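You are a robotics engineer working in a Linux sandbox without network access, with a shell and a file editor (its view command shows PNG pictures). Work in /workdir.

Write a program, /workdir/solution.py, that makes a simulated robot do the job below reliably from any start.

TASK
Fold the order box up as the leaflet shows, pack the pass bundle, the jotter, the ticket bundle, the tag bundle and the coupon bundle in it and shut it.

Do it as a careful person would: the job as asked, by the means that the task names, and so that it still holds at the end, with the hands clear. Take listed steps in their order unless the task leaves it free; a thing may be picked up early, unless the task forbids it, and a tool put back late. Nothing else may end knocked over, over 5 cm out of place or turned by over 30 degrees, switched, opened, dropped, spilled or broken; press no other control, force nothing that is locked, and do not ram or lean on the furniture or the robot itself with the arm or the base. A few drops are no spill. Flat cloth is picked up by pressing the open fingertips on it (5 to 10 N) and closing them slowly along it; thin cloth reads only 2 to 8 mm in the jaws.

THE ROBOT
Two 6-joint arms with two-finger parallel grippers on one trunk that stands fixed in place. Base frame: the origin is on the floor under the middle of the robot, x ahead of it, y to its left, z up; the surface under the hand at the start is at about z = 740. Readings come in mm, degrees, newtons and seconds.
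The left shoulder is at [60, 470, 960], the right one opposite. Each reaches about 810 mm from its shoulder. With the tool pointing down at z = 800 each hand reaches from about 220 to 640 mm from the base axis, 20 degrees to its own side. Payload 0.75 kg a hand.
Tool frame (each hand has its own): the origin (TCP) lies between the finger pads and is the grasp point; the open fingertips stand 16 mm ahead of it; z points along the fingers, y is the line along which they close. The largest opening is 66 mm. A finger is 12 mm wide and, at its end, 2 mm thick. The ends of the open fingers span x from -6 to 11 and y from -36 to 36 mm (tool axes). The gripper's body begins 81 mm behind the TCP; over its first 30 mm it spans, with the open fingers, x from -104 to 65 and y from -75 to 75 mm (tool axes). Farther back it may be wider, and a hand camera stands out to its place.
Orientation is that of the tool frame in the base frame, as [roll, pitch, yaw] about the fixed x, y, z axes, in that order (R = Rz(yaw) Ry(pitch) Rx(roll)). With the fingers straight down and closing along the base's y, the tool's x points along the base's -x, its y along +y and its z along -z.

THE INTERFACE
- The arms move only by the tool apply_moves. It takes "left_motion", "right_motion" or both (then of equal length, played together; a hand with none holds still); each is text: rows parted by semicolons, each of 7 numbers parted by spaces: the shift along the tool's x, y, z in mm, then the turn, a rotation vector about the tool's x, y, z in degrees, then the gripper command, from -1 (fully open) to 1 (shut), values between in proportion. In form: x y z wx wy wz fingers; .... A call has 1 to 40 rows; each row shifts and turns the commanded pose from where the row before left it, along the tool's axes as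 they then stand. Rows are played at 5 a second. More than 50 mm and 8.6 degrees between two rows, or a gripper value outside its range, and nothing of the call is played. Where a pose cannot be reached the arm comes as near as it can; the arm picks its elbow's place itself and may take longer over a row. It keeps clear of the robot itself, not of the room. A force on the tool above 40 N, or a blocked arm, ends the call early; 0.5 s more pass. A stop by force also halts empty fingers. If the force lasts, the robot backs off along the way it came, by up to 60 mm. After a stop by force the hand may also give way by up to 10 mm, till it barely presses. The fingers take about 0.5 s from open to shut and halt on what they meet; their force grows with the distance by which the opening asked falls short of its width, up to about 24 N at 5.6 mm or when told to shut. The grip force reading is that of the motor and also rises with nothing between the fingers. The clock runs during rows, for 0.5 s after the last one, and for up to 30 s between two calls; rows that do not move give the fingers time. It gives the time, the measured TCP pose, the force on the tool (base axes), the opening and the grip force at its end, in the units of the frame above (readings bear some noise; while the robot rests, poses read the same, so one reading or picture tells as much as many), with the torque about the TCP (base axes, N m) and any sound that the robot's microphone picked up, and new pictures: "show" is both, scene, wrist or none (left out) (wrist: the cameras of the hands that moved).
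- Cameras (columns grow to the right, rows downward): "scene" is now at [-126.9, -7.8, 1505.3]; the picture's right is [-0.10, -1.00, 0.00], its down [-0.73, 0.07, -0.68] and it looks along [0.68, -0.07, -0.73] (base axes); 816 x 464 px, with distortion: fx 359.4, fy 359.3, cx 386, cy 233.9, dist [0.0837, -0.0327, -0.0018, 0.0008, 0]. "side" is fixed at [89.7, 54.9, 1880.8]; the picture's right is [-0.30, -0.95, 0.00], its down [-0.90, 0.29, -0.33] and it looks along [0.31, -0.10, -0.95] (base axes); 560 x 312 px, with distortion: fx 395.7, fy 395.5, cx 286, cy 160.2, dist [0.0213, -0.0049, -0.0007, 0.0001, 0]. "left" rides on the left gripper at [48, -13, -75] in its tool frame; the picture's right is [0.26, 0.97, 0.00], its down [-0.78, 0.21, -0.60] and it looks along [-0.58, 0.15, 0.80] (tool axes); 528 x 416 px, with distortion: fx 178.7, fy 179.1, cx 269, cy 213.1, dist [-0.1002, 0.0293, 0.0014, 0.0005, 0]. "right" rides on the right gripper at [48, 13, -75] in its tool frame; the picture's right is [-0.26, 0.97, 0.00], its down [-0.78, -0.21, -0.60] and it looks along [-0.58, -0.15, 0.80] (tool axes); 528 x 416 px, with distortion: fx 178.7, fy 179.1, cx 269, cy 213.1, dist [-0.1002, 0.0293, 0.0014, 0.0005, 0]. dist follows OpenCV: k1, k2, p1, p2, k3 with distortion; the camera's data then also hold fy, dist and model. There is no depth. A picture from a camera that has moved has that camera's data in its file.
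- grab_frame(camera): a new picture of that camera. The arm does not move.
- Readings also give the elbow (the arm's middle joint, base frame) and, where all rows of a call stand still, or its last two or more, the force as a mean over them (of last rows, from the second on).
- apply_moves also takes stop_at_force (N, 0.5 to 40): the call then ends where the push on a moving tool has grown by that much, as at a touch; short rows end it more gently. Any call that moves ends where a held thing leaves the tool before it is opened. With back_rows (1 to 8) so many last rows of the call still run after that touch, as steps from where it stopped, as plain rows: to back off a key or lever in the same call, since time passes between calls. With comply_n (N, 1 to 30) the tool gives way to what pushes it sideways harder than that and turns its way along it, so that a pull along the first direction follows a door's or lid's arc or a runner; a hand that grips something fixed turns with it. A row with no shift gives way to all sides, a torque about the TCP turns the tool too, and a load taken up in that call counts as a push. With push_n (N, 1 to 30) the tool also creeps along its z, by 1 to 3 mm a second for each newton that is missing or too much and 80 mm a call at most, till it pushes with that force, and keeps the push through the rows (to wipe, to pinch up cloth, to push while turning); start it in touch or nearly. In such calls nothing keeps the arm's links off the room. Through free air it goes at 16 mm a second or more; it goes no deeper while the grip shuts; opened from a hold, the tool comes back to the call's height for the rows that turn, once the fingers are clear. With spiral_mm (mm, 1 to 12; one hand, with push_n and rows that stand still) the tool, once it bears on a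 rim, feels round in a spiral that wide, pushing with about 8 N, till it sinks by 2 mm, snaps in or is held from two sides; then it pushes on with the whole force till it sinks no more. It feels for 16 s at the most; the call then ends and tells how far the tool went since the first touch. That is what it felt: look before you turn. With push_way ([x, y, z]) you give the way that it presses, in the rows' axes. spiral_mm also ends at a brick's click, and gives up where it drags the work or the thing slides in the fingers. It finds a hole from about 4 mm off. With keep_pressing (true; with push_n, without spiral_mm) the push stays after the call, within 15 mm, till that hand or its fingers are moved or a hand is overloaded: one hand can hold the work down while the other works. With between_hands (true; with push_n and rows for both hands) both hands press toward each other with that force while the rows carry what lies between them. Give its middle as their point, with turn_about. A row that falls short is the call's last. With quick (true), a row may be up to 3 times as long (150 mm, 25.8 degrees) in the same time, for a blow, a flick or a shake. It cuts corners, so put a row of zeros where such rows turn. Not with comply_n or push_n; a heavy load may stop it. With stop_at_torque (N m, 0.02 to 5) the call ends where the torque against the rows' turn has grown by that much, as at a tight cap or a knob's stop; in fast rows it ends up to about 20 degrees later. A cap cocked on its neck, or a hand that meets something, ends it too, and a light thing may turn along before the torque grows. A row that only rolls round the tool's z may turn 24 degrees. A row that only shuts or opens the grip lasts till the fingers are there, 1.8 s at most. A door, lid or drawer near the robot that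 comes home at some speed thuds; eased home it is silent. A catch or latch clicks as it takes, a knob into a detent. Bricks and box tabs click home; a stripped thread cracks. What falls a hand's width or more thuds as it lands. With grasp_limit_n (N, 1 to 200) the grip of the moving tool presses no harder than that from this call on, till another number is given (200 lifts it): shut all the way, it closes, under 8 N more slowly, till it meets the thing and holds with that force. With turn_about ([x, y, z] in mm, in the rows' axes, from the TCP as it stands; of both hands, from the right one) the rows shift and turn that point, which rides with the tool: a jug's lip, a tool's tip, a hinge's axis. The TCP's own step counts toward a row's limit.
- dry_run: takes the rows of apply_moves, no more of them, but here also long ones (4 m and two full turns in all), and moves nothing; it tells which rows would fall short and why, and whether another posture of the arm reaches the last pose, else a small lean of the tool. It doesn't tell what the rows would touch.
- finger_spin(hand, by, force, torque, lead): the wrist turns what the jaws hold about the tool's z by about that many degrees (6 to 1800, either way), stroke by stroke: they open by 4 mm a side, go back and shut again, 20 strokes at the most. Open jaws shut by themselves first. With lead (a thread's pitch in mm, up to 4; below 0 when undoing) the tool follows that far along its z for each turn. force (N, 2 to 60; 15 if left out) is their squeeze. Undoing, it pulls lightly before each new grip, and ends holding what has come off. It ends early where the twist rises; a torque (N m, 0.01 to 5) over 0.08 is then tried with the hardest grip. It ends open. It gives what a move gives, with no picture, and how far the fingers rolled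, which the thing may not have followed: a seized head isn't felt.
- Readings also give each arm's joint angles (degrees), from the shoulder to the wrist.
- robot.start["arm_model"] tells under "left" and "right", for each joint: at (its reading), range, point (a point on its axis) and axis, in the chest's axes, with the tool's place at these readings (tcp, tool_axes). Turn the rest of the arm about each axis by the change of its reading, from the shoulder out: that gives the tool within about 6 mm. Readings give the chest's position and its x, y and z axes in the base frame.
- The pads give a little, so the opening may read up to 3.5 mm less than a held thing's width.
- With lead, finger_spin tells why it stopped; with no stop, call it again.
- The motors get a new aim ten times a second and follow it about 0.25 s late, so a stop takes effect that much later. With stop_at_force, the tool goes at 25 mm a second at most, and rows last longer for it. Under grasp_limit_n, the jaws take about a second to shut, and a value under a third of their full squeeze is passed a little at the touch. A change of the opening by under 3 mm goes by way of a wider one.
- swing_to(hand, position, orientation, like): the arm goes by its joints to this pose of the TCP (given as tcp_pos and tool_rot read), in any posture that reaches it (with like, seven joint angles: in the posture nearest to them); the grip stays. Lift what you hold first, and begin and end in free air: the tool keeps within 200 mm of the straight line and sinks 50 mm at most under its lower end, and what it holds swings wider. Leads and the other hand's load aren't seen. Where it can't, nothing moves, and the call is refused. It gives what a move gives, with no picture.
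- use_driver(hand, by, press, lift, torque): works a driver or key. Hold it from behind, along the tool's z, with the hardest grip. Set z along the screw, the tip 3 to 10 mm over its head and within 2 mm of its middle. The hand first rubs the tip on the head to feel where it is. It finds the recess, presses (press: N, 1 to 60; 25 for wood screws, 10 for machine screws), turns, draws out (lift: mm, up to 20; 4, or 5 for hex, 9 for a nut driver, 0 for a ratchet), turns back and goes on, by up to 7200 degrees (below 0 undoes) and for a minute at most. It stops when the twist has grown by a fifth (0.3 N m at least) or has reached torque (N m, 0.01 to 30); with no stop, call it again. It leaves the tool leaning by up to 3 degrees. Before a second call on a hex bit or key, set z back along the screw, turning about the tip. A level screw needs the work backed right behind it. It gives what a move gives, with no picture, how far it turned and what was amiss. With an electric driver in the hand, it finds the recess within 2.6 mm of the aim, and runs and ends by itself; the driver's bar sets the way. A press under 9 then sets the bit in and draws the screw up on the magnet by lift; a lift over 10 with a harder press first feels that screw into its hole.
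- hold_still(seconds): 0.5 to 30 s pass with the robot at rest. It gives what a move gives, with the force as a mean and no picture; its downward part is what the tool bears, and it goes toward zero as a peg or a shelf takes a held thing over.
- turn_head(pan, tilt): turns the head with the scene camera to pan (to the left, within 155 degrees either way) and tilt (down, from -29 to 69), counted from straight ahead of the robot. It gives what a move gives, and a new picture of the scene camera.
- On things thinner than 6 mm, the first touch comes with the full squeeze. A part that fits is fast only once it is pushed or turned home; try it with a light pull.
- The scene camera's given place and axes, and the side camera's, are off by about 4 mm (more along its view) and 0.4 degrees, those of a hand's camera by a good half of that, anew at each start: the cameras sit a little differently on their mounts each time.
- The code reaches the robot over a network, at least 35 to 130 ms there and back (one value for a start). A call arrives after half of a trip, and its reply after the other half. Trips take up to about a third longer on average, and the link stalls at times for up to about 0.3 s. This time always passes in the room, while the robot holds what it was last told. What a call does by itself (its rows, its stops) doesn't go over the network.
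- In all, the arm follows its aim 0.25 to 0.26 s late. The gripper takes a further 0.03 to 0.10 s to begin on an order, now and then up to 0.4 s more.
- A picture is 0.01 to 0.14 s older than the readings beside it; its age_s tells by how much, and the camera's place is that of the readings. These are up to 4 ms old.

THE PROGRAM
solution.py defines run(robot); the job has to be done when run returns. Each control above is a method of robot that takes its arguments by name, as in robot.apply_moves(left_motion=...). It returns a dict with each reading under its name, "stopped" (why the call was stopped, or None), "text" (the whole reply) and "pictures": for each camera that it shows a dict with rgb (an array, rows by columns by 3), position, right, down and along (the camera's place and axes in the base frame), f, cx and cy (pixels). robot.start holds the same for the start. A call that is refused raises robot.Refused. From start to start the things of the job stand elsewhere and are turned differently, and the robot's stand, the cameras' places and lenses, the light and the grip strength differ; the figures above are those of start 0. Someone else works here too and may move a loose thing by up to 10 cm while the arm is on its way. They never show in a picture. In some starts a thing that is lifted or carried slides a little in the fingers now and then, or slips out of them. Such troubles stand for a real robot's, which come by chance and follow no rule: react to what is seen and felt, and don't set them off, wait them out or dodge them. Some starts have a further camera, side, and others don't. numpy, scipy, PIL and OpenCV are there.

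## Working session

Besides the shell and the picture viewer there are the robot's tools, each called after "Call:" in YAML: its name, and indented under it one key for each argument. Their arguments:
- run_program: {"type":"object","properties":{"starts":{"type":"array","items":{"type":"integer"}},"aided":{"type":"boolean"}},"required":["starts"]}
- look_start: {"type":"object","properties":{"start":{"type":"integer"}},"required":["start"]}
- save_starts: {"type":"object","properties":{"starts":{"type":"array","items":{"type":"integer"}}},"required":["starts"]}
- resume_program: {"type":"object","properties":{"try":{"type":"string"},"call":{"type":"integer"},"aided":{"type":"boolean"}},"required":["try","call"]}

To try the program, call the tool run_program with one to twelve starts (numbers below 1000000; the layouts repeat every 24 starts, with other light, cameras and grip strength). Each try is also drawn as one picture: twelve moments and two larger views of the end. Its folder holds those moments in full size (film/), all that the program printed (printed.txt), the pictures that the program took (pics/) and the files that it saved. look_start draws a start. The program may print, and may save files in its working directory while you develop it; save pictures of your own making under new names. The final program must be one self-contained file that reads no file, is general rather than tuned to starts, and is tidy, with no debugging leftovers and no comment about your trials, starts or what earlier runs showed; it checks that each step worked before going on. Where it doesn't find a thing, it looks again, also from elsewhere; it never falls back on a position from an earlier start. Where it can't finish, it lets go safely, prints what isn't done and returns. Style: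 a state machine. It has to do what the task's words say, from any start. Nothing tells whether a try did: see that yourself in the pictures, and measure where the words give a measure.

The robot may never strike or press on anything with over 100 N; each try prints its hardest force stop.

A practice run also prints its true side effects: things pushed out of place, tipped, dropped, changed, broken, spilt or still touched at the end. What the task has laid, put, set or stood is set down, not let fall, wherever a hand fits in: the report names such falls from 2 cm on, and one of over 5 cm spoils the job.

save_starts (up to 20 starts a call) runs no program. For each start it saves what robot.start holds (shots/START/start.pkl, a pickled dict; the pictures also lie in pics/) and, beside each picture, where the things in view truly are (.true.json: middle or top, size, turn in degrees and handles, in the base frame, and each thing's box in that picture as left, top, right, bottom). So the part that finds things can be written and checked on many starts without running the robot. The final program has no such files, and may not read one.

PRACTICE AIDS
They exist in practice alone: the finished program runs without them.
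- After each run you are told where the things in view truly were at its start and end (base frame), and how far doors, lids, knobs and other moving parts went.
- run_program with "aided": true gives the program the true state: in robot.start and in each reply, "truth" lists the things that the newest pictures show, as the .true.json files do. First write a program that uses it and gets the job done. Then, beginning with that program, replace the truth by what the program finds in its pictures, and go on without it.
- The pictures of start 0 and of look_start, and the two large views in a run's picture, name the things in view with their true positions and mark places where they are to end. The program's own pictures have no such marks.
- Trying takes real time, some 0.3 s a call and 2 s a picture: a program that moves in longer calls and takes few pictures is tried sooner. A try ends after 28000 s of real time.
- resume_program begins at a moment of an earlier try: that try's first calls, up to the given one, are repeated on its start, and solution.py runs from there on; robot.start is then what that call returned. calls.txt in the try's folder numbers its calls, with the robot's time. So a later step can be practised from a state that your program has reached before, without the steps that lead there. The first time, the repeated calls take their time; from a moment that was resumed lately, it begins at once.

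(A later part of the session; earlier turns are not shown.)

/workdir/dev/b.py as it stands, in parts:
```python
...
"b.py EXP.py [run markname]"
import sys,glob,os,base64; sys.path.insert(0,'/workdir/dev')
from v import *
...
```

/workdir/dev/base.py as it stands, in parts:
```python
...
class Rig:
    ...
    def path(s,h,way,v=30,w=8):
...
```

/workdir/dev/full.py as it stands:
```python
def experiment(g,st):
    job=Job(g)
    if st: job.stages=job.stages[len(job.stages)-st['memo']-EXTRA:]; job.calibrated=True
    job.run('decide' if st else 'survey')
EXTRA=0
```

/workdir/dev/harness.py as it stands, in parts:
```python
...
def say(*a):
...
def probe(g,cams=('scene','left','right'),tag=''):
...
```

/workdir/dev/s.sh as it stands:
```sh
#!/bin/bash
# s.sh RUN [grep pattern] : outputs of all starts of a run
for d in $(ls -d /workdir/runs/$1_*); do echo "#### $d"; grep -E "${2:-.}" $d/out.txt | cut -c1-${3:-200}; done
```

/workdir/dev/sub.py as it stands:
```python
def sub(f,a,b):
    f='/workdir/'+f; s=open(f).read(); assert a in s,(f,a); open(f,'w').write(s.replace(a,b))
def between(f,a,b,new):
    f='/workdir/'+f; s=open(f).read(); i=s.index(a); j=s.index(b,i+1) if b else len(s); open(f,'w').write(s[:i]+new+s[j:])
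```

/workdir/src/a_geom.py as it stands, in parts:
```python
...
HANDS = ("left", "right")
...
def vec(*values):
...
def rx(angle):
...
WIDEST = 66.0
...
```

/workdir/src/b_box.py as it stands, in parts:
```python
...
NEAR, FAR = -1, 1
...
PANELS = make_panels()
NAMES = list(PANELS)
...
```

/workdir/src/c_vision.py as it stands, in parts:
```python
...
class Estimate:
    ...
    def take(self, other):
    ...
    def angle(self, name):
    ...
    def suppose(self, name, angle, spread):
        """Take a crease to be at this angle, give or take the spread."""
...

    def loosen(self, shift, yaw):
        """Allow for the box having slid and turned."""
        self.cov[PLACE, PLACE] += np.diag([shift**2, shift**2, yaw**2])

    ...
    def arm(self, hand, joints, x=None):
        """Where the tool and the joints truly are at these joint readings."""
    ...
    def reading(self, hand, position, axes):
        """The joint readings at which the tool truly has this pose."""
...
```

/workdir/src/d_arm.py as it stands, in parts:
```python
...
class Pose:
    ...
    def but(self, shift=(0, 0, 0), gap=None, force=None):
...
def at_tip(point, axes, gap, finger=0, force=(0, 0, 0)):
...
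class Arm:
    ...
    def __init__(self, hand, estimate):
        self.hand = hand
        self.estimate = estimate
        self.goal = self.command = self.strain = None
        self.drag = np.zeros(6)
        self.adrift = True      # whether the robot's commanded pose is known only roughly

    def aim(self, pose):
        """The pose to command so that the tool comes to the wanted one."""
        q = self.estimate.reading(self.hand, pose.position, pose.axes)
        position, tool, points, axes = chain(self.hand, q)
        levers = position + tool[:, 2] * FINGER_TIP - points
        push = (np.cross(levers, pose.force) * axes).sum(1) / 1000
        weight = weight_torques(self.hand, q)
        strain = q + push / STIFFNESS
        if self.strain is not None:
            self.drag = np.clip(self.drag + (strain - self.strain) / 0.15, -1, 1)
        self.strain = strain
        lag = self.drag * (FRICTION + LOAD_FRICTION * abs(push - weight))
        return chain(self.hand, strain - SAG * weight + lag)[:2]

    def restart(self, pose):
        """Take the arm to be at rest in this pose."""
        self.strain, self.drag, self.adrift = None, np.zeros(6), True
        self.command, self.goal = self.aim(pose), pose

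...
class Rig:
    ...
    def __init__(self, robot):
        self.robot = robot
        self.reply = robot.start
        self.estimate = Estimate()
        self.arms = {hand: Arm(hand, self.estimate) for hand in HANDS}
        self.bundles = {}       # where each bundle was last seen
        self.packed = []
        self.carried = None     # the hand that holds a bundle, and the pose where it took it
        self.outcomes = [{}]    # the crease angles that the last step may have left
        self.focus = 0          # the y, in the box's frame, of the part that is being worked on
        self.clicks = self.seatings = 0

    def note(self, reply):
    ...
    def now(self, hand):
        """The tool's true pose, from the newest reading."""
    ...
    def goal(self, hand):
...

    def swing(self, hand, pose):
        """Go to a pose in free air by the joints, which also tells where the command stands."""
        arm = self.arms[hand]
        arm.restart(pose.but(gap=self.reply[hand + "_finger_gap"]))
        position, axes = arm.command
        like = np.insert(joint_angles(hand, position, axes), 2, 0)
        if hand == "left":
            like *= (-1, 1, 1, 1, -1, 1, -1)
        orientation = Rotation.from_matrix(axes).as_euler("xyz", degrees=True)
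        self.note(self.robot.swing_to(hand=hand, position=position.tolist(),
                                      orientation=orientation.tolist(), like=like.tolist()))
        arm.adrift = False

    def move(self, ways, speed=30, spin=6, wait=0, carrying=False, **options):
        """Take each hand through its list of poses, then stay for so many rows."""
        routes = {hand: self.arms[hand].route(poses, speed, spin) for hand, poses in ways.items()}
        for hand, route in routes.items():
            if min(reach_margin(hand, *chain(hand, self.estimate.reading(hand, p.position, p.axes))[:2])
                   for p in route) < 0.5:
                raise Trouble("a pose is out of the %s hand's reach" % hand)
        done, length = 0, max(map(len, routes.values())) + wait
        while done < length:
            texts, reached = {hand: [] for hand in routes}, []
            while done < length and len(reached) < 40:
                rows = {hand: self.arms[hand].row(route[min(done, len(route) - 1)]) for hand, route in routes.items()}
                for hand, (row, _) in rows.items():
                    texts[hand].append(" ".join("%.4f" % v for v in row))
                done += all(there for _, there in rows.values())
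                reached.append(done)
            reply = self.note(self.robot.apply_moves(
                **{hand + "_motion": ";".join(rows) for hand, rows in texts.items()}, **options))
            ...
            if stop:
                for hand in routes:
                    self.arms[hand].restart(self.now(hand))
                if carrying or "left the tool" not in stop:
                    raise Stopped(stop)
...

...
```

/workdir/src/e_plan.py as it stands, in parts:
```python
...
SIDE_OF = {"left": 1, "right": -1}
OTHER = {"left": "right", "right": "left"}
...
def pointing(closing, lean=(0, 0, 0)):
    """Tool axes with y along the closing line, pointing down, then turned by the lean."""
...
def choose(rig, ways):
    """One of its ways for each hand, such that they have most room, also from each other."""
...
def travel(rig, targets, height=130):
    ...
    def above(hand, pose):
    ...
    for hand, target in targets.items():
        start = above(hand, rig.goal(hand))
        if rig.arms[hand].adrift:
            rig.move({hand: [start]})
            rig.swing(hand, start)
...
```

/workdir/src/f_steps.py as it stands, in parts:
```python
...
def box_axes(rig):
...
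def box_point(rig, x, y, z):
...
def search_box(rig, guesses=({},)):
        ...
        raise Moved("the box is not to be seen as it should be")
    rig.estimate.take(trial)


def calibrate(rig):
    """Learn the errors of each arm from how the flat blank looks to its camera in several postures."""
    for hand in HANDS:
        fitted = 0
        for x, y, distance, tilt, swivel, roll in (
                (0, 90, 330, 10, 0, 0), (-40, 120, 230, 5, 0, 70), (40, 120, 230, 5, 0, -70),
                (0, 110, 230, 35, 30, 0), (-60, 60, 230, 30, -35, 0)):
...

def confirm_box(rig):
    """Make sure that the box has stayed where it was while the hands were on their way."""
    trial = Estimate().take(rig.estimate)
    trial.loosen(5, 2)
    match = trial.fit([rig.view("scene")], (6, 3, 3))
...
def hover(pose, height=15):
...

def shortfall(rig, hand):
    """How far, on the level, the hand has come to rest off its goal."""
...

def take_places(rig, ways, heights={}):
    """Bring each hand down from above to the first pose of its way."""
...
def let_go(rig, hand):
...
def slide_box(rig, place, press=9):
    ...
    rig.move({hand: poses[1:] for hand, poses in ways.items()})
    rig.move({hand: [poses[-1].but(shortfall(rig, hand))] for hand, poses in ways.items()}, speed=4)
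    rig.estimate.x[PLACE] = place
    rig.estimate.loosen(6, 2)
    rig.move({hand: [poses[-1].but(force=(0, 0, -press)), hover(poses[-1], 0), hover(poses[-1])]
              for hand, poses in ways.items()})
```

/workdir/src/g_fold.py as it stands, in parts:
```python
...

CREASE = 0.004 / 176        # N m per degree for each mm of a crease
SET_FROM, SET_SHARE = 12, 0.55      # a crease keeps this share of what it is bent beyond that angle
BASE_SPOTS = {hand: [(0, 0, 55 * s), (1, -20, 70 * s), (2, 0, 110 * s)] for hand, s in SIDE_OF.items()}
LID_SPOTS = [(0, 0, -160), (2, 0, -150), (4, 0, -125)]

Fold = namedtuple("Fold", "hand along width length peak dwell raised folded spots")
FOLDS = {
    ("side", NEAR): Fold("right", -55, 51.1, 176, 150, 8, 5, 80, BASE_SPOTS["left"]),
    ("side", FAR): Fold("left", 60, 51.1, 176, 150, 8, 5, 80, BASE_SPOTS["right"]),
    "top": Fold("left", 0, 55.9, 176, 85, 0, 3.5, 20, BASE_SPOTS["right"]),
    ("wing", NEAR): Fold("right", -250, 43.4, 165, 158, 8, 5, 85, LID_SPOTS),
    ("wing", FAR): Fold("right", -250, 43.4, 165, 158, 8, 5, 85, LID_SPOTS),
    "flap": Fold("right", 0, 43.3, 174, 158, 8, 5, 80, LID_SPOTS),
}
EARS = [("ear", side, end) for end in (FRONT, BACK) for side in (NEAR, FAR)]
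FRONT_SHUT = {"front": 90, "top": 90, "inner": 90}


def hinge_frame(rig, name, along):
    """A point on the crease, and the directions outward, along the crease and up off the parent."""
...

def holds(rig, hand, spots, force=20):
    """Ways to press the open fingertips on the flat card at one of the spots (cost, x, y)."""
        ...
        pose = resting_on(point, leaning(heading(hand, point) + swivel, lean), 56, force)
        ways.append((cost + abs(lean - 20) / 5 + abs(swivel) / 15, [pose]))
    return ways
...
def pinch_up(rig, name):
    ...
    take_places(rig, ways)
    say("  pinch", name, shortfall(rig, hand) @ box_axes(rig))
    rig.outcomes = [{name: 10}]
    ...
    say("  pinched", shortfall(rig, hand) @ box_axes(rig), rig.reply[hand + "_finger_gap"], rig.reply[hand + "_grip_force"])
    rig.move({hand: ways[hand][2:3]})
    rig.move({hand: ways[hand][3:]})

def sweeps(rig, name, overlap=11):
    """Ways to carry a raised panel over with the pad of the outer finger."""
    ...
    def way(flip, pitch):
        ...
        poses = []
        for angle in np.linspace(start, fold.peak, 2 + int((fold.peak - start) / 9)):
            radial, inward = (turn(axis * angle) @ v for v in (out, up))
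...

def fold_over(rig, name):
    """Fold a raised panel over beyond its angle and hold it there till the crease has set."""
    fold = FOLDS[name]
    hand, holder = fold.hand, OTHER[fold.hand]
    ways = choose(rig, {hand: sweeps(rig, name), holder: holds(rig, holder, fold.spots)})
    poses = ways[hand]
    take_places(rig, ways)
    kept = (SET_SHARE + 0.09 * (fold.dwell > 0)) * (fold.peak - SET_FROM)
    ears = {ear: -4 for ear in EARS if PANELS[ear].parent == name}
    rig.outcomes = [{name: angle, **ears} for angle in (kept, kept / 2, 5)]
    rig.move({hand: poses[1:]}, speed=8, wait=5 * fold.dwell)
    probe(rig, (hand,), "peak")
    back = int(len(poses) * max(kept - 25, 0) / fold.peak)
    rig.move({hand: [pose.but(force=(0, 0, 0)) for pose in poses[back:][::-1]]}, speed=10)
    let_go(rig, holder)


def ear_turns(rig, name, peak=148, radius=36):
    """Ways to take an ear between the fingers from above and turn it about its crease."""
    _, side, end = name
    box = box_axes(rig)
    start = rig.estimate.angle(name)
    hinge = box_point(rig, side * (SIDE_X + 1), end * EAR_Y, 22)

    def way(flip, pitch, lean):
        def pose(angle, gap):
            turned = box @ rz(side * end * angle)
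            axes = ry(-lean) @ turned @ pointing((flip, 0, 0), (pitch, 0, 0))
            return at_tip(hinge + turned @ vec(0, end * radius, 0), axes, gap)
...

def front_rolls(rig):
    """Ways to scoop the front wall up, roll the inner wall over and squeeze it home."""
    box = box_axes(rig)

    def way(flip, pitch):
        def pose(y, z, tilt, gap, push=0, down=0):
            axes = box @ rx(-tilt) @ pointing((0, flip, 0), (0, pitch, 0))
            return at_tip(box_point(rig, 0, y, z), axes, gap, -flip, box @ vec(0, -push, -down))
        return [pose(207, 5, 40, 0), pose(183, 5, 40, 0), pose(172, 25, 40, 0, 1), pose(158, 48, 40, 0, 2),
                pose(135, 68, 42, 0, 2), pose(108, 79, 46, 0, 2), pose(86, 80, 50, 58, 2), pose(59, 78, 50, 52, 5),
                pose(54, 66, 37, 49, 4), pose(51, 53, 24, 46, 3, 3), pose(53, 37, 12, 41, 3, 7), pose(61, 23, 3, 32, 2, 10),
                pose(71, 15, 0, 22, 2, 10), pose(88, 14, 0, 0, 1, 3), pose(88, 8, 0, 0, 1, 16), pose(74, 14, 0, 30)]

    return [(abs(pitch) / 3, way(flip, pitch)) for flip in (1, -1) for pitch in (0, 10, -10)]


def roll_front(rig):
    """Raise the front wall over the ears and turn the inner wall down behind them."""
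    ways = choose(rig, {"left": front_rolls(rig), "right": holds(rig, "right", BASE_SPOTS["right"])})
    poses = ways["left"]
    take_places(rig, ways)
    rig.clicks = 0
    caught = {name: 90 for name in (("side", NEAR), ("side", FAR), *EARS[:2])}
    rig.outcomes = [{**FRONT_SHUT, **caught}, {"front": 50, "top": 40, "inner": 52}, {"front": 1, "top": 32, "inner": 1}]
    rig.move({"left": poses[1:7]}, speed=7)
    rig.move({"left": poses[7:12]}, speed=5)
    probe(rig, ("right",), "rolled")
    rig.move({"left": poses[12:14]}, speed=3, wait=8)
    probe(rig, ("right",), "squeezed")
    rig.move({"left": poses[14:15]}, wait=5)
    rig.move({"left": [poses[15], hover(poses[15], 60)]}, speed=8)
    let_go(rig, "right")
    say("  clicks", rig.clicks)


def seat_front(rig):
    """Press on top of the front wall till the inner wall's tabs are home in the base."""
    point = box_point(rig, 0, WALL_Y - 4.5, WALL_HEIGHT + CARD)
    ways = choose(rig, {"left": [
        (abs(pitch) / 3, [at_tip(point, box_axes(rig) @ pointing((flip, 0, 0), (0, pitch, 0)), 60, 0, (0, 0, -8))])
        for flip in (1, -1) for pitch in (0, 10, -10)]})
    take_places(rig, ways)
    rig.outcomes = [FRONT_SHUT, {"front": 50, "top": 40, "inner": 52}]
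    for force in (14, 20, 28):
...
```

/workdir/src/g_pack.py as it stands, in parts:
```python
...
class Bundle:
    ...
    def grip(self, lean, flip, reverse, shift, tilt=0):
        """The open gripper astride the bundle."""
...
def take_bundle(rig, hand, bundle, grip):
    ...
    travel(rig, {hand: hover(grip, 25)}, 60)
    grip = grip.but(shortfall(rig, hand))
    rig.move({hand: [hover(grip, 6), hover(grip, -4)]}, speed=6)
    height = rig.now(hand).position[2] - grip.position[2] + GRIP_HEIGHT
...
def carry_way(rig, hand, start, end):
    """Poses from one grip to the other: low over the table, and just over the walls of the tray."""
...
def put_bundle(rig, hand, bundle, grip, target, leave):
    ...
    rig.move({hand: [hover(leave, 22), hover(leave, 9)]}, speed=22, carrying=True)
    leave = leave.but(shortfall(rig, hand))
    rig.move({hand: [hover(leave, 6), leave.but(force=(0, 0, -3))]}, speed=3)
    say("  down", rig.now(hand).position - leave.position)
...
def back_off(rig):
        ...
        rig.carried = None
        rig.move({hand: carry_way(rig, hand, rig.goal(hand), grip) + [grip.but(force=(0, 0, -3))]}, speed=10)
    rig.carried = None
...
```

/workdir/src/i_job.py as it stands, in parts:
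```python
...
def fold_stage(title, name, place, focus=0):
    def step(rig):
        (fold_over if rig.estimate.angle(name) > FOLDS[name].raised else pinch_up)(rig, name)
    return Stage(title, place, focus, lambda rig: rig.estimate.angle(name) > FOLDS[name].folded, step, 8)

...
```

View /workdir/start0/pics/000_scene.png

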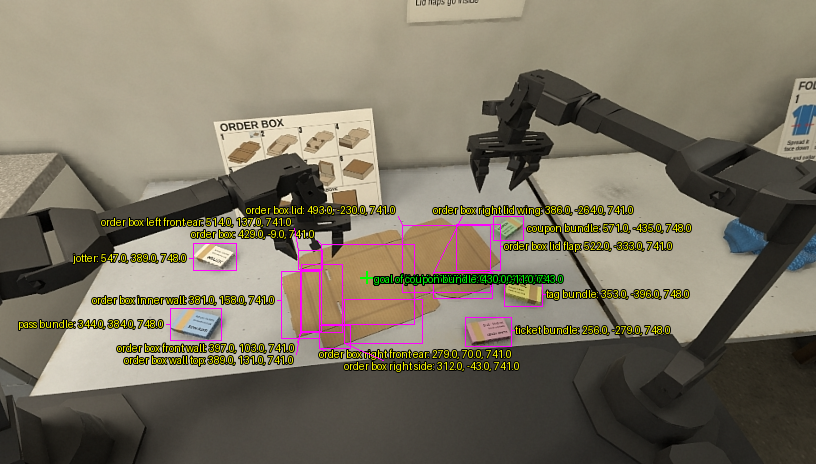

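```bash
cd /workdir && python3 dev/l.py 47:15 72 79 | cut -c1-220; echo; python3 dev/l.py 47:15 84 101 | cut -c1-220; echo; python3 dev/l.py 47:15 134 157 | cut -c1-220; dev/s.sh 047 "pinch" 120 | head -60
```

```text
72 t123 l tip [ -1.1 109.5  18. ] err [-1.  -0.6 -1.7] z [ 0.2 -0.2 -0.9] F [ 0.9 -0.1  1.5] gap 56.4 /56 0.2  
72 t123 r tip [-121.   -55.    15.6] err [-1.1  0.1 -0.9] z [-0. -0. -1.] F [1.4 1.9 2.4] gap 63.8 /66 0.1  
73 ['scene'] ([422.0, 38.0, 741.0], 2.0, 0) {'front wall': 0.6, 'wall top': 0.4, 'near side': 15.3, 'far front ear': 0.4}
74 t126 l tip [ -1.5 109.6   4.3] err [-1.4 -0.4 -0.4] z [ 0.2 -0.2 -0.9] F [ 3.6 -3.1 21. ] gap 56.4 /56 0.0  
74 t126 r tip [-120.6  -54.6    3. ] err [-0.7  0.5  1.5] z [ 0. -0. -1.] F [-1.  -3.   7.6] gap 63.7 /66 0.1  
75 t134 r tip [-29.  -55.8  25.4] err [ 0.6 -0.8  2.5] z [-0.  0. -1.] F [-7.  -3.7 10.4] gap 65.9 /66 0.1  
77 ['right'] ([424.0, 39.0, 741.0], 3.0, 0) {'wall top': 0.4, 'near back ear': -17.7, 'near side': 144.0, 'near front ear': -17.4, 'far front ear': 0.5}
78 t141 r tip [-87.9 -54.2  32.4] err [ 0.  1. -3.] z [-0. -0. -1.] F [ 4.9  8.6 -2.6] gap 65.9 /66 0.1  
79 t143 l tip [ -1.1 109.8  18.3] err [-1.1 -0.2 -1.4] z [ 0.2 -0.2 -0.9] F [-0.7  0.5 -3.9] gap 56.4 /56 0.0  

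84 t153 l tip [121.3  60.8  16.5] err [-0.1  0.8 -1.7] z [-0.  -0.3 -1. ] F [1.  0.4 1.4] gap 61.7 /62 0.0  
85 ['scene'] ([424.0, 39.0, 742.0], 3.0, 0) {'far front ear': 0.5, 'wall top': 0.4, 'near back ear': -5.2}
86 t155 l tip [120.7  61.3   2.2] err [-0.8  1.3 -1. ] z [-0.  -0.3 -1. ] F [ 7.6 -5.7 21.6] gap 61.3 /62 0.1  
87 t156 l tip [120.1  62.3   2.5] err [ 1.6  2.2 -0.9] z [-0.  -0.3 -1. ] F [10.7 -7.4 14.4] gap 55.0 /50 11.8  
88 t158 l tip [110.6  62.7  18.6] err [-1.6  2.7 -0.4] z [ 0.6 -0.3 -0.8] F [ 1.9 -3.2 15.3] gap 47.7 /50 0.2  
89 t160 l tip [117.3  62.3  41.4] err [ 0.9  2.2 -1.7] z [ 0.6 -0.3 -0.8] F [ 0.2  0.3 -3.5] gap 64.4 /64 0.1  
90 t162 l tip [-48.1 147.9 168.9] err [ 1.8  0.1 -0.6] z [ 0.2 -0.4 -0.9] F [ 3.7 -3.3 -0.4] gap 64.4 /66 0.1  
90 t162 r tip [ -49.9 -145.7  168.1] err [ 1.3  1.4 -1.4] z [ 0.2  0.4 -0.9] F [-4.  -3.3 -0.9] gap 65.9 /66 0.1  
91 ['scene'] ([423.0, 39.0, 741.0], 4.0, 0) {'near back ear': -5.2, 'near front ear': -4.9, 'wall top': 0.4, 'near side': 84.8}
92 ['left'] ([423.0, 39.0, 741.0], 4.0, 0) {'near back ear': -5.2, 'near front ear': -4.9, 'wall top': 0.4, 'near side': 84.8}
93 ['right'] ([423.0, 39.0, 741.0], 4.0, 0) {'near back ear': -5.2, 'near front ear': -4.9, 'wall top': 0.4, 'near side': 84.8}
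94 t169 l tip [120.3  61.3  16.2] err [-0.2  1.2 -1.2] z [-0.  -0.2 -1. ] F [ 1.6 -0.5  1.6] gap 64.4 /66 0.1  
94 t169 r tip [-20.4 -69.8  16.5] err [-0.4  0.3 -3.2] z [ 0.2  0.3 -0.9] F [-0.8 -0.7  2.2] gap 55.9 /56 0.1  
95 ['scene'] ([423.0, 39.0, 741.0], 4.0, 0) {'far front ear': 0.5, 'far side': 5.1, 'near back ear': -5.2, 'near side': 84.8, 'wall top': 0.4}
96 t171 l tip [119.7  62.2   3.1] err [-0.6  2.2  0.7] z [-0.  -0.2 -1. ] F [-3.8  3.5  6.6] gap 65.0 /66 0.4  
96 t171 r tip [-20.9 -69.7   4.4] err [-0.9  0.3 -0.3] z [ 0.2  0.3 -0.9] F [ 4.6  4.8 20.9] gap 55.9 /56 0.1  
97 t180 l tip [14.2 56.1 13.6] err [-14.9  -4.2  -9.1] z [-0.  -0.2 -1. ] F [ 2.7 -1.7 -0.6] gap 64.4 /66 0.1  
99 ['left'] ([420.0, 41.0, 741.0], 5.0, 0) {'near back ear': -5.2, 'wall top': 0.4, 'near side': 84.8, 'far front ear': 0.5, 'far side': 6.3, 'near front ear': -4.9}
100 t187 l tip [86.9 61.1 34.5] err [ 0.3  1.1 -1.6] z [ 0.  -0.2 -1. ] F [-7.3  5.8  0.6] gap 64.4 /66 0.0  
101 t189 r tip [-20.6 -67.6  18.3] err [-0.6  2.4 -1.4] z [ 0.2  0.3 -0.9] F [ 0.7  2.2 -3.3] gap 55.9 /56 0.1  

134 t265 l tip [86.8 61.  34.6] err [ 0.5  1.  -1.7] z [-0.  -0.2 -1. ] F [-6.3  5.   0.5] gap 65.9 /66 0.0  
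135 t266 r tip [-21.1 -67.6  17.7] err [-1.1  2.5 -2. ] z [ 0.2  0.3 -0.9] F [ 1.8  2.  -4.5] gap 56.0 /56 0.0  
136 t273 l tip [-46.3 148.6 169. ] err [ 1.5 -0.5 -0.5] z [ 0.2 -0.4 -0.9] F [ 4.5 -3.6 -0.4] gap 65.9 /66 0.1  
136 t273 r tip [ -50.5 -146.4  168.5] err [-0.   1.1 -1. ] z [ 0.2  0.4 -0.9] F [ 4.1  4.4 -1.9] gap 65.8 /66 0.1  
137 ['scene'] ([408.0, 39.0, 741.0], 5.0, 0) {'near back ear': -5.1, 'near front ear': -4.9, 'wall top': 0.4, 'near lid wing': 0.4, 'near side': 84.6}
138 ['left'] ([408.0, 39.0, 741.0], 5.0, 0) {'near back ear': -5.1, 'near front ear': -4.9, 'wall top': 0.4, 'near lid wing': 0.4, 'near side': 84.6}
139 ['right'] ([408.0, 39.0, 741.0], 5.0, 0) {'near back ear': -5.1, 'near front ear': -4.9, 'wall top': 0.4, 'near lid wing': 0.4, 'near side': 84.6}
140 t276 l tip [  0.1 119.3  18.5] err [ 0.2 -0.8 -0.4] z [ 0.1 -0.1 -1. ] F [ 1.  -1.4  2. ] gap 0.0 /0 18.0  
140 t276 r tip [   2.5 -199.9   19. ] err [2.4 0.2 0.1] z [ 0.1  0.1 -1. ] F [1.3 0.2 1.9] gap 0.0 /0 17.5  
141 ['scene'] ([408.0, 39.0, 741.0], 5.0, 0) {'wall top': 0.4, 'near front ear': -4.9, 'near lid wing': 0.4, 'far front ear': 0.4}
142 t278 l tip [  0.  119.3   3.7] err [ 0.  -0.7 -0.1] z [ 0.1 -0.1 -1. ] F [ 2.2 -2.7 12.7] gap 0.0 /0 17.9  
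142 t278 r tip [   1.  -200.6    3.7] err [ 1.  -0.5 -0.1] z [ 0.1  0.1 -1. ] F [-0.4 -0.4  9.1] gap 0.0 /0 17.4  
143 t279 l tip [ 19.7 116.1   3.4] err [ 1.4  1.5 -0.4] z [ 0.1 -0.1 -1. ] F [-8.4  3.8 10.4] gap 0.0 /0 17.8  
143 t279 r tip [ -10.3 -204.9    3.3] err [-0.2 -0.8 -0.6] z [ 0.1  0.1 -1. ] F [7.3 4.  9.6] gap 0.0 /0 17.2  
144 t280 l tip [ 20.  116.    3.4] err [ 3.3  2.9 -0.4] z [ 0.1 -0.1 -1. ] F [-7.4  5.1 11. ] gap 0.0 /0 18.0  
144 t280 r tip [ -10.4 -204.9    3.3] err [-0.4 -1.5 -0.6] z [ 0.1  0.1 -1. ] F [6.1 1.7 8.7] gap 0.0 /0 18.0  
145 t282 l tip [  0.8 118.6  18.3] err [ 0.8 -1.3 -0.6] z [ 0.1 -0.1 -1. ] F [ 0.1 -0.8 -3.6] gap 0.0 /0 18.3  
145 t282 r tip [   1.1 -200.    16.4] err [ 1.1  0.1 -2.4] z [ 0.1  0.1 -1. ] F [ 0.1  1.1 -4. ] gap 0.0 /0 17.3  
146 t284 l tip [-51.3 146.8 168.8] err [ 1.7  1.  -0.7] z [ 0.2 -0.4 -0.9] F [ 4.6 -4.6 -0.1] gap 65.9 /66 0.1  
146 t284 r tip [ -46.5 -148.6  167.3] err [-0.3  1.6 -2.2] z [ 0.2  0.4 -0.9] F [ 5.4  3.8 -0.8] gap 65.7 /66 0.2  
147 ['scene'] ([413.0, 35.0, 742.0], 1.0, 0) {'near back ear': -5.1, 'near front ear': -4.9, 'wall top': 0.4, 'near lid wing': 0.6, 'near side': 84.5}
148 ['left'] ([413.0, 35.0, 742.0], 1.0, 0) {'near back ear': -5.1, 'near front ear': -4.9, 'wall top': 0.4, 'near lid wing': 0.6, 'near side': 84.5}
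149 ['right'] ([413.0, 35.0, 742.0], 1.0, 0) {'near back ear': -5.1, 'near front ear': -4.9, 'wall top': 0.4, 'near lid wing': 0.6, 'near side': 84.5}
150 t291 l tip [120.4  60.8  16.9] err [ 0.   0.8 -0.5] z [-0.  -0.2 -1. ] F [ 1.8 -0.4  0.8] gap 65.9 /66 0.1  
150 t291 r tip [-20.8 -69.2  16.1] err [-0.8  0.8 -3.6] z [ 0.2  0.3 -0.9] F [ 0.3 -0.4  2.1] gap 55.9 /56 0.0  
151 ['scene'] ([413.0, 35.0, 742.0], 1.0, 0) {'far front ear': 0.4, 'far side': 6.3, 'near back ear': -5.1, 'near side': 84.5, 'wall top': 0.4}
152 t293 l tip [119.6  61.8   3.3] err [-0.7  1.8  1. ] z [-0.  -0.2 -1. ] F [-7.8  6.6  8.2] gap 65.9 /66 0.0  
152 t293 r tip [-21.  -69.1   4.2] err [-1.   0.9 -0.5] z [ 0.2  0.3 -0.9] F [ 6.5  7.3 19.4] gap 55.7 /56 0.0  
153 t301 l tip [30.4 58.4 25.2] err [ 0.7 -1.6  2.4] z [ 0.  -0.2 -1. ] F [ 5.6 -1.3  7.7] gap 65.9 /66 0.0  
155 ['left'] ([406.0, 38.0, 741.0], 4.0, 0) {'far front ear': -5.9, 'far side': 137.5, 'near back ear': -5.1, 'wall top': 0.4, 'near side': 84.5, 'far back ear': -5.9}
156 t309 l tip [91.2 60.6 32. ] err [ 1.2  0.5 -2.1] z [-0.  -0.2 -1. ] F [-7.7  5.3  0.3] gap 65.9 /66 0.1  
157 t310 r tip [-21.  -68.5  16.3] err [-1.1  1.5 -3.4] z [ 0.2  0.3 -0.9] F [ 1.5  1.3 -3.9] gap 55.9 /56 0.1  
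#### /workdir/runs/047_start10
  pinch ('side', -1) [3.3 1.1 0. ]
  pinched [4.1 1.8 0. ] 52.8 4.9
  pinch ('side', -1) [3.9 0.3 0. ]
  pinched [4.3 0.9 0. ] 53.1 6.8
  pinch ('side', -1) [3.3 1.2 0. ]
  pinched [3.1 2.1 0. ] 53.8 8.5
  pinch ('side', 1) [-1.8 -1.3  0. ]
  pinched [-3.3 -1.6  0. ] 56.1 12.9
  pinch top [-2.9  0.   0. ]
  pinched [-2.8 -2.   0. ] 60.4 12.1
#### /workdir/runs/047_start15
  pinch ('side', -1) [-0.   1.2  0. ]
  pinched [3.3 1.4 0. ] 54.7 11.6
  pinch ('side', 1) [ 0.8 -1.3  0. ]
  pinched [-1.6 -2.2  0. ] 55.0 11.8
  pinch top [-0.4 -0.2  0. ]
  pinched [ 0.  -1.6  0. ] 59.2 8.6
#### /workdir/runs/047_start19
  pinch ('side', -1) [-0.8  1.7  0. ]
  pinched [1.5 2.1 0. ] 56.4 13.7
  pinch ('side', 1) [ 2.6 -3.9  0. ]
  pinched [-0.5 -4.4  0. ] 56.4 13.3
  pinch top [ 0.6 -1.8  0. ]
  pinched [ 1.3 -3.   0. ] 58.8 8.9
#### /workdir/runs/047_start3
  pinch ('side', -1) [1.1 0.7 0. ]
  pinched [2.9 1.4 0. ] 54.8 12.5
  pinch ('side', 1) [-0.6 -2.1  0. ]
  pinched [-0.  -3.2  0. ] 54.5 10.8
  pinch top [ 0.6 -1.3  0. ]
  pinched [ 0.8 -3.5  0. ] 58.9 10.7
```

```bash
cd /workdir && python3 dev/l.py 47:10 92 133 | grep -v "\['left\|\['right\| l tip" | cut -c1-170; python3 dev/l.py 47:3 188 198 | cut -c1-250; cat dev/e16.py | head -60; grep -l "roll" dev/e1*.py
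```

```text
92 t152 r tip [  36.1 -209.6    3.1] err [ 13.4 -18.   -0.7] z [ 0.1  0.1 -1. ] F [-5.7 -8.1 10.3] gap 0.0 /0 16.8  
93 t153 r tip [  -1.2 -199.8   18.5] err [-1.2  0.3 -0.4] z [ 0.1  0.1 -1. ] F [ 0.  -0.2 -4. ] gap 0.0 /0 16.4  
94 t156 r tip [ -47.3 -150.5  169.8] err [-1.1 -0.3  0.3] z [ 0.2  0.4 -0.9] F [ 4.6  4.  -0.6] gap 66.0 /66 0.1  
95 ['scene'] ([410.0, 34.0, 742.0], -3.0, 0) {'wall top': 0.8}
98 t158 r tip [-125.4  -55.1   17.1] err [-3.9 -0.   0.3] z [ 0. -0. -1.] F [0.9 0.8 2. ] gap 62.0 /62 0.0  
99 ['scene'] ([410.0, 34.0, 742.0], -3.0, 0) {'wall top': 0.8}
100 t161 r tip [-124.7  -56.2    0.2] err [-3.3 -1.1 -1.6] z [ 0. -0. -1.] F [ 1.9  5.3 18. ] gap 62.0 /62 0.6  
101 t162 r tip [-122.6  -57.     0.4] err [-4.1 -1.8 -1.7] z [ 0. -0. -1.] F [-1.9 -1.  18.9] gap 52.8 /50 4.9  
102 t164 r tip [-115.5  -57.1   16.6] err [-3.3 -2.  -1. ] z [-0.6 -0.  -0.8] F [-4.2 -3.4 17.9] gap 47.5 /50 0.1  
103 t165 r tip [-120.2  -56.1   39. ] err [-3.7 -0.8 -3. ] z [-0.6 -0.  -0.8] F [ 1.8  3.4 -3.4] gap 64.0 /64 0.0  
104 t168 r tip [ -41.9 -153.   169. ] err [-0.8 -0.1 -0.5] z [ 0.1  0.4 -0.9] F [ 4.4  4.3 -2. ] gap 64.0 /66 0.1  
105 ['scene'] ([408.0, 34.0, 741.0], -3.0, 0) {'wall top': 0.7}
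108 t171 r tip [-125.5  -54.6   17.2] err [-4.   0.4  0.4] z [ 0. -0. -1.] F [0.1 1.6 1.6] gap 64.0 /62 0.0  
109 ['scene'] ([408.0, 34.0, 741.0], -3.0, 0) {'wall top': 0.7}
110 t173 r tip [-125.4  -55.3    0.2] err [-3.9 -0.3 -1.6] z [ 0. -0. -1.] F [ 1.3  5.5 18.9] gap 64.0 /62 0.6  
111 t175 r tip [-122.7  -56.1    0.4] err [-4.3 -0.9 -1.7] z [ 0. -0. -1.] F [-1.   0.9 18.6] gap 53.1 /50 6.8  
112 t177 r tip [-115.4  -56.1   16.5] err [-3.3 -1.  -1.2] z [-0.6 -0.  -0.8] F [-2.7 -2.9 17.6] gap 47.9 /50 0.1  
113 t178 r tip [-119.3  -54.    41.1] err [-2.9  1.1 -0.8] z [-0.6 -0.  -0.8] F [ 5.5  8.  -2.8] gap 64.0 /64 0.1  
114 t182 r tip [ -41.9 -153.6  169.1] err [-0.9 -0.7 -0.4] z [ 0.1  0.4 -0.9] F [ 4.2  5.7 -1.5] gap 64.0 /66 0.0  
115 ['scene'] ([406.0, 34.0, 741.0], -3.0, 0) {'wall top': 0.6, 'front wall': 0.5, 'near side': 0.9}
118 t184 r tip [-124.6  -55.4   16.4] err [-3.1 -0.3 -0.4] z [ 0. -0. -1.] F [-0.   0.9  2.3] gap 64.0 /62 0.0  
119 ['scene'] ([406.0, 34.0, 741.0], -3.0, 0) {'near side': 0.9, 'wall top': 0.6, 'front wall': 0.5}
120 t187 r tip [-124.8  -56.2    0.3] err [-3.3 -1.2 -1.6] z [ 0. -0. -1.] F [ 1.2  5.3 17.8] gap 64.4 /62 0.2  
121 t188 r tip [-121.6  -57.3    0.4] err [-3.1 -2.1 -1.7] z [ 0. -0. -1.] F [-0.9 -0.1 17. ] gap 53.8 /50 8.5  
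122 t190 r tip [-115.8  -57.3   17.8] err [-3.5 -2.1  0. ] z [-0.6 -0.  -0.8] F [-2.3 -4.4 18.9] gap 51.8 /50 3.6  
123 t192 r tip [-121.   -56.3   38.9] err [-4.5 -1.1 -3. ] z [-0.6 -0.  -0.8] F [ 0.8  2.3 -3.5] gap 64.4 /64 0.0  
124 t195 r tip [ -41.7 -153.4  169.4] err [-0.7 -0.5 -0.1] z [ 0.1  0.4 -0.9] F [ 4.7  4.  -0.9] gap 64.4 /66 0.1  
125 ['scene'] ([404.0, 34.0, 741.0], -3.0, 0) {'wall top': 0.6, 'front wall': 0.5, 'near side': 15.8}
128 t201 r tip [-120.8  -56.8   16.8] err [-1.  -1.8  0.3] z [ 0. -0. -1.] F [-0.6 -0.   1.7] gap 64.4 /66 0.0  
129 ['scene'] ([404.0, 34.0, 741.0], -3.0, 0) {'front wall': 0.5, 'wall top': 0.6, 'near side': 15.8}
130 t203 r tip [-120.6  -56.3    1.7] err [-0.8 -1.3  0.2] z [ 0.  0. -1.] F [0.5 2.  5.2] gap 64.4 /66 0.1  
131 t212 r tip [-29.5 -57.2  24.7] err [ 0.1 -2.2  1.8] z [-0.  0. -1.] F [-7.6 -6.1 10. ] gap 65.3 /66 2.5  
188 ['right'] ([402.0, 10.0, 742.0], 1.0, 0) {'near back ear': 81.8, 'near front ear': 84.1, 'inner wall': 3.0, 'wall top': 32.6, 'far back ear': 84.6, 'far front ear': 83.7}
189 t366 l tip [ -1.4 209.   21. ] err [-1.3  2.   0.9] z [-0.  -0.6 -0.8] F [-2.7  0.8  1.5] gap 0.0 /0 20.0  
189 t366 r tip [   1.1 -111.5   17.9] err [ 1.1 -1.5 -1.8] z [ 0.   0.3 -0.9] F [-1.4 -0.4  1.6] gap 56.0 /56 0.1  
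190 ['scene'] ([402.0, 10.0, 742.0], 1.0, 0) {'inner wall': 3.0, 'far back ear': 84.6, 'near back ear': 81.8, 'wall top': 32.6, 'far front ear': 83.7, 'near front ear': 84.1}
191 t368 l tip [ -0.3 208.9   4.9] err [-0.3  1.9 -0.1] z [-0.  -0.6 -0.8] F [-2.7  1.1  1.7] gap 0.0 /0 20.1  
191 t368 r tip [   1.  -111.9    4.9] err [ 1.  -1.8  0.2] z [ 0.   0.3 -0.9] F [ 6.   5.9 20.4] gap 56.0 /56 0.1  
192 t374 l tip [  3.4 106.7  59.3] err [3.3 2.  1.6] z [ 0.  -0.8 -0.6] F [1.4 1.5 2.7] gap 58.0 /58 0.0  
193 t379 l tip [-6.7 75.9 18.1] err [-6.6 -1.1 -4.1] z [-0.  -0.1 -1. ] F [-2.9  2.8  3.7] gap 32.8 /32 0.7  
194 ['right'] ([403.0, 8.0, 741.0], 0.0, 0) {'inner wall': 87.5, 'front wall': 88.0, 'wall top': 60.3, 'far back ear': 84.5, 'near back ear': 81.7}
195 t382 l tip [-6.1 86.7 13.5] err [-5.9 -1.5 -0.6] z [-0.  0. -1.] F [ 0.9 -2.7 -0.1] gap 8.1 /0 25.2  
196 ['right'] ([403.0, 8.0, 741.0], 0.0, 0) {'inner wall': 113.9, 'wall top': 66.0, 'far back ear': 84.5, 'near back ear': 81.7}
197 t385 l tip [-5.7 86.6 13.2] err [-5.6 -1.4  5.2] z [-0.  0. -1.] F [-2.9  1.9 26.6] gap 8.1 /0 26.2  
198 t388 l tip [-9.2 79.  66.4] err [ -9.1 -10.   -7.6] z [-0. -0. -1.] F [  3.  -10.8 -11.6] gap 31.3 /30 4.7  
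VERBOSE=True
def experiment(g,st):
    global VERBOSE
    E=g.estimate
    ways=choose(g,{'right':lid_pushes(g,20),'left':braces(g)}); P=ways['right']; B=ways['left'][0]
    travel(g,{'right':P[0],'left':B.but((0,15,0))},150)
    g.move({'left':[B],'right':P[1:2]},speed=10)
    g.move({'right':P[2:6]},speed=10); probe(g,tag='90')
    for k,t in ((6,105),(7,120),(8,135),(9,150),(10,160),(11,170),(12,175),(13,180)):
        g.move({'right':P[k:k+1]},speed=6); probe(g,tag=t)
    g.move({'right':[P[-1].but(force=(0,0,-10))]},wait=25); probe(g,tag='pressed')
    g.move({'right':[hover(P[-1],0),hover(P[-1],60)]},speed=5,wait=10); probe(g,tag='free')
    mark(g,'shut')
dev/e11.py
```

```bash
cd /workdir && cat > /tmp/p1.py <<'EOF'
import sys; sys.path.insert(0,'/workdir/dev')
from sub import *
# trim + both arms restart
sub('src/d_arm.py','''        self.adrift = True      # whether the robot's commanded pose is known only roughly
''','''        self.trim = np.zeros(3)     # what is added to the wanted place because the tool fell short
        self.adrift = True          # whether the robot's commanded pose is known only roughly
''')
sub('src/d_arm.py','q = self.estimate.reading(self.hand, pose.position, pose.axes)\n        position, tool','q = self.estimate.reading(self.hand, pose.position + self.trim, pose.axes)\n        position, tool')
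sub('src/d_arm.py','self.strain, self.drag, self.adrift = None, np.zeros(6), True','self.strain, self.drag, self.trim, self.adrift = None, np.zeros(6), np.zeros(3), True')
sub('src/d_arm.py','''    def swing(self''','''    def shortfall(self, hand):
        return self.goal(hand).position - self.now(hand).position

    def trim(self, hand, share=(1, 1, 0)):
        """Make up, from now on, for what the hand has come to rest off its goal."""
        self.arms[hand].trim += np.clip(self.shortfall(hand) * share, -8, 8)

    def swing(self''')
sub('src/d_arm.py','''                for hand in routes:
                    self.arms[hand].restart(self.now(hand))''','''                for hand in HANDS:
                    self.arms[hand].restart(self.now(hand))''')
sub('src/d_arm.py','''        self.clicks = self.seatings = 0
''','''        self.clicks = self.seatings = self.pinches = 0
        self.peaks = {}         # how far each crease has been bent
''')
sub('src/e_plan.py','''        start = above(hand, rig.goal(hand))
''','''        start = above(hand, rig.goal(hand))
        rig.arms[hand].trim[:] = 0
''')
between('src/f_steps.py','def shortfall','def take_places','')
sub('src/f_steps.py','''    confirm_box(rig)
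    rig.move({hand: [hover(poses[0], 0), poses[0]]''','''    confirm_box(rig)
    for hand in ways:
        rig.trim(hand)
    rig.move({hand: [hover(poses[0], 0), poses[0]]''')
sub('src/f_steps.py','''    rig.move({hand: [poses[-1].but(shortfall(rig, hand))] for hand, poses in ways.items()}, speed=4)
''','''    for hand in HANDS:
        rig.trim(hand)
    rig.move({hand: poses[-1:] for hand, poses in ways.items()}, wait=1)
''')
sub('src/f_steps.py','''    rig.move({hand: [poses[-1].but(force=(0, 0, -press)), hover(poses[-1], 0), hover(poses[-1])]
''','''    for arm in rig.arms.values():
        arm.trim[:] = 0
    rig.move({hand: [poses[-1].but(force=(0, 0, -press)), hover(poses[-1], 0), hover(poses[-1])]
''')
sub('src/f_steps.py','''            rig.estimate.take(trial)
            rig.outcomes = [{}]''','''            rig.estimate.take(trial).settle()
            rig.outcomes = [{}]''')
sub('src/c_vision.py','''    def loosen(self''','''    def settle(self):
        """Take the creases to stay as they are."""
        for name in NAMES[1:]:
            self.suppose(name, self.angle(name), 0.05)

    def loosen(self''')
sub('src/g_pack.py','''    grip = grip.but(shortfall(rig, hand))
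''','''    rig.trim(hand)
''')
sub('src/g_pack.py','''    leave = leave.but(shortfall(rig, hand))
''','''    rig.trim(hand)
''')
between('src/g_fold.py','CREASE = ','EARS = ','''CREASE = 0.004 / 176        # N m per degree for each mm of a crease
SET_FROM, SET_SHARE = 12, 0.55      # a crease keeps this share of what it is bent beyond that angle
HELD_SHARE = 0.64                   # and this share where it is held for a while
BASE_SPOTS = {hand: [(0, 0, 55 * s), (1, -20, 70 * s), (2, 0, 110 * s)] for hand, s in SIDE_OF.items()}
LID_SPOTS = [(0, 0, -160), (2, 0, -150), (4, 0, -125)]

Fold = namedtuple("Fold", "hand along width length aim least spots")
FOLDS = {
    ("side", NEAR): Fold("right", -55, 51.1, 176, 90, 86.5, BASE_SPOTS["left"]),
    ("side", FAR): Fold("left", 60, 51.1, 176, 90, 87.5, BASE_SPOTS["right"]),
    "top": Fold("left", 0, 55.9, 176, 48, 20, BASE_SPOTS["right"]),
    ("wing", NEAR): Fold("right", -250, 43.4, 165, 95, 88, LID_SPOTS),
    ("wing", FAR): Fold("right", -250, 43.4, 165, 95, 88, LID_SPOTS),
    "flap": Fold("right", 0, 43.3, 174, 90, 80, LID_SPOTS),
}
''')
sub('src/g_fold.py','def holds(rig, hand, spots, force=20):','def holds(rig, hand, spots, drag=(0, 0, 0), force=23):')
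sub('src/g_fold.py','''abs(swivel) / 15, [pose]))''','''abs(swivel) / 15, [pose, pose.but(force=pose.force + drag)]))''')
between('src/g_fold.py','    say("  pinch", name','    rig.move({hand: ways[hand][2:3]})','''    say("  pinch", name, rig.shortfall(hand) @ box_axes(rig))
    rig.outcomes = [{name: 10}]
    rig.pinches += 1
    rig.move({hand: ways[hand][1:2]}, wait=1)
    say("  pinched", rig.shortfall(hand) @ box_axes(rig), rig.reply[hand + "_finger_gap"], rig.reply[hand + "_grip_force"])
''')
sub('src/g_fold.py','def sweeps(rig, name, overlap=11):','def sweeps(rig, name, peak, overlap=11):')
sub('src/g_fold.py','np.linspace(start, fold.peak, 2 + int((fold.peak - start) / 9))','np.linspace(start, peak, 2 + int((peak - start) / 9))')
between('src/g_fold.py','def fold_over','def ear_turns','''def fold_over(rig, name):
    """Fold a raised panel over beyond its angle and hold it there till the crease has set."""
    fold = FOLDS[name]
    hand, holder = fold.hand, OTHER[fold.hand]
    start, peak = rig.estimate.angle(name), SET_FROM + fold.aim / HELD_SHARE
    if start > 0.8 * fold.aim:
        peak = min(rig.peaks.get(name, peak) + (fold.aim - start) / HELD_SHARE, 170)
    outward = hinge_frame(rig, name, 0)[1]
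    ways = choose(rig, {hand: sweeps(rig, name, peak), holder: holds(rig, holder, fold.spots, 3 * outward)})
    poses = ways[hand]
    take_places(rig, ways)
    ears = {ear: -4 for ear in EARS if PANELS[ear].parent == name}
    rig.outcomes = [{name: angle, **ears} for angle in (fold.aim, fold.aim / 2, 5)]
    rig.peaks[name], rig.pinches = peak, 0
    held_at = rig.now(holder).position
    rig.move({hand: poses[1:-1], holder: ways[holder][1:]}, speed=8)
    slid = (rig.now(holder).position - held_at) * (1, 1, 0)
    say("  fold", name, round(peak), "slid", slid @ box_axes(rig), "short", rig.shortfall(hand) @ box_axes(rig))
    rig.trim(hand, 0.8)
    rig.move({hand: [poses[-1].but(slid)]}, wait=40)
    say("  at peak", rig.shortfall(hand) @ box_axes(rig))
    probe(rig, (hand,), "peak")
    back = int(len(poses) * max(fold.aim - 25 - start, 0) / (peak - start))
    rig.move({hand: [pose.but(slid, force=(0, 0, 0)) for pose in poses[back:][::-1]], holder: ways[holder][:1]}, speed=10)
    let_go(rig, holder)


''')
between('src/g_fold.py','def front_rolls','def seat_front','''def front_rolls(rig):
    """Ways to scoop the front wall up, roll the inner wall over, squeeze it home and draw it down into its slots."""
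    box = box_axes(rig)

    def way(flip, pitch):
        def pose(y, z, tilt, gap, push=0, down=0):
            axes = box @ rx(-tilt) @ pointing((0, flip, 0), (0, pitch, 0))
            return at_tip(box_point(rig, 0, y, z), axes, gap, -flip, box @ vec(0, -push, -down))
        if rig.estimate.angle("front") > 25:
            rise = [pose(102, 80, 50, WIDEST), pose(51, 88, 50, WIDEST, 4)]
        else:
            rise = [pose(207, 5, 40, 0), pose(183, 5, 40, 0), pose(172, 25, 40, 0, 1), pose(158, 48, 40, 0, 2),
                    pose(135, 68, 42, 0, 2), pose(108, 79, 46, 0, 2), pose(86, 80, 50, 58, 2)]
        return rise + [pose(59, 78, 50, 52, 5), pose(54, 66, 37, 49, 4), pose(51, 53, 24, 46, 3, 3),
                       pose(53, 37, 12, 41, 3, 7), pose(61, 23, 3, 32, 2, 10),
                       pose(71, 20, 0, 22, 2, 8), pose(88, 20, 0, 0, 1, 3),
                       pose(84, 20, 0, 8.5, 1, 3), pose(84, 8, 0, 8.5, 1, 10), pose(74, 10, 0, 30)]

    return [(abs(pitch) / 3, way(flip, pitch)) for flip in (1, -1) for pitch in (0, 10, -10)]


def roll_front(rig):
    """Raise the front wall over the ears and turn the inner wall down behind them."""
    ways = choose(rig, {"left": front_rolls(rig), "right": holds(rig, "right", BASE_SPOTS["right"])})
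    poses = ways["left"]
    take_places(rig, ways)
    rig.clicks = 0
    caught = {name: 90 for name in (("side", NEAR), ("side", FAR), *EARS[:2])}
    rig.outcomes = [{**FRONT_SHUT, **caught}, FRONT_SPRUNG, {"front": 1, "top": 32, "inner": 1}]
    rig.move({"left": poses[1:-10]}, speed=7)
    rig.move({"left": poses[-10:-5]}, speed=5)
    probe(rig, ("right", "scene"), "rolled")
    rig.move({"left": poses[-5:-3]}, speed=3, wait=3)
    probe(rig, ("right",), "squeezed")
    rig.move({"left": poses[-3:-2]}, wait=2)
    probe(rig, ("right",), "eased")
    rig.move({"left": poses[-2:-1]}, speed=2, wait=2)
    probe(rig, ("right",), "drawn")
    rig.move({"left": [poses[-1], hover(poses[-1], 60)]}, speed=8)
    let_go(rig, "right")
    say("  clicks", rig.clicks)


''')
sub('src/g_fold.py','''FRONT_SHUT = {"front": 90, "top": 90, "inner": 90}
''','''FRONT_SHUT = {"front": 90, "top": 90, "inner": 90}
FRONT_SPRUNG = {"front": 50, "top": 38, "inner": 62}
''')
sub('src/g_fold.py','[FRONT_SHUT, {"front": 50, "top": 40, "inner": 52}]','[FRONT_SHUT, FRONT_SPRUNG]')
sub('src/i_job.py','''(fold_over if rig.estimate.angle(name) > FOLDS[name].raised else pinch_up)(rig, name)''','''(fold_over if rig.estimate.angle(name) > max(12 - 3 * rig.pinches, 3) else pinch_up)(rig, name)''')
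sub('src/i_job.py','FOLDS[name].folded, step, 8)','FOLDS[name].least, step, 10)')
EOF
python3 /tmp/p1.py && grep -n "shortfall" src/*.py && python3 dev/b.py full.py
```

```text
src/d_arm.py:141:    def shortfall(self, hand):
src/d_arm.py:146:        self.arms[hand].trim += np.clip(self.shortfall(hand) * share, -8, 8)
src/g_fold.py:65:    say("  pinch", name, rig.shortfall(hand) @ box_axes(rig))
src/g_fold.py:69:    say("  pinched", rig.shortfall(hand) @ box_axes(rig), rig.reply[hand + "_finger_gap"], rig.reply[hand + "_grip_force"])
src/g_fold.py:114:    say("  fold", name, round(peak), "slid", slid @ box_axes(rig), "short", rig.shortfall(hand) @ box_axes(rig))
src/g_fold.py:117:    say("  at peak", rig.shortfall(hand) @ box_axes(rig))
```

```bash
cd /workdir && python3 - <<'EOF'
import sys; sys.path.insert(0,'/workdir/dev')
from sub import *
sub('src/g_pack.py','carry_way(rig, hand, rig.goal(hand), grip) + [grip.but','carry_way(rig, hand, rig.goal(hand).but(gap=grip.gap), grip) + [grip.but')
EOF
python3 dev/b.py full.py
```

```text
(no output)
```

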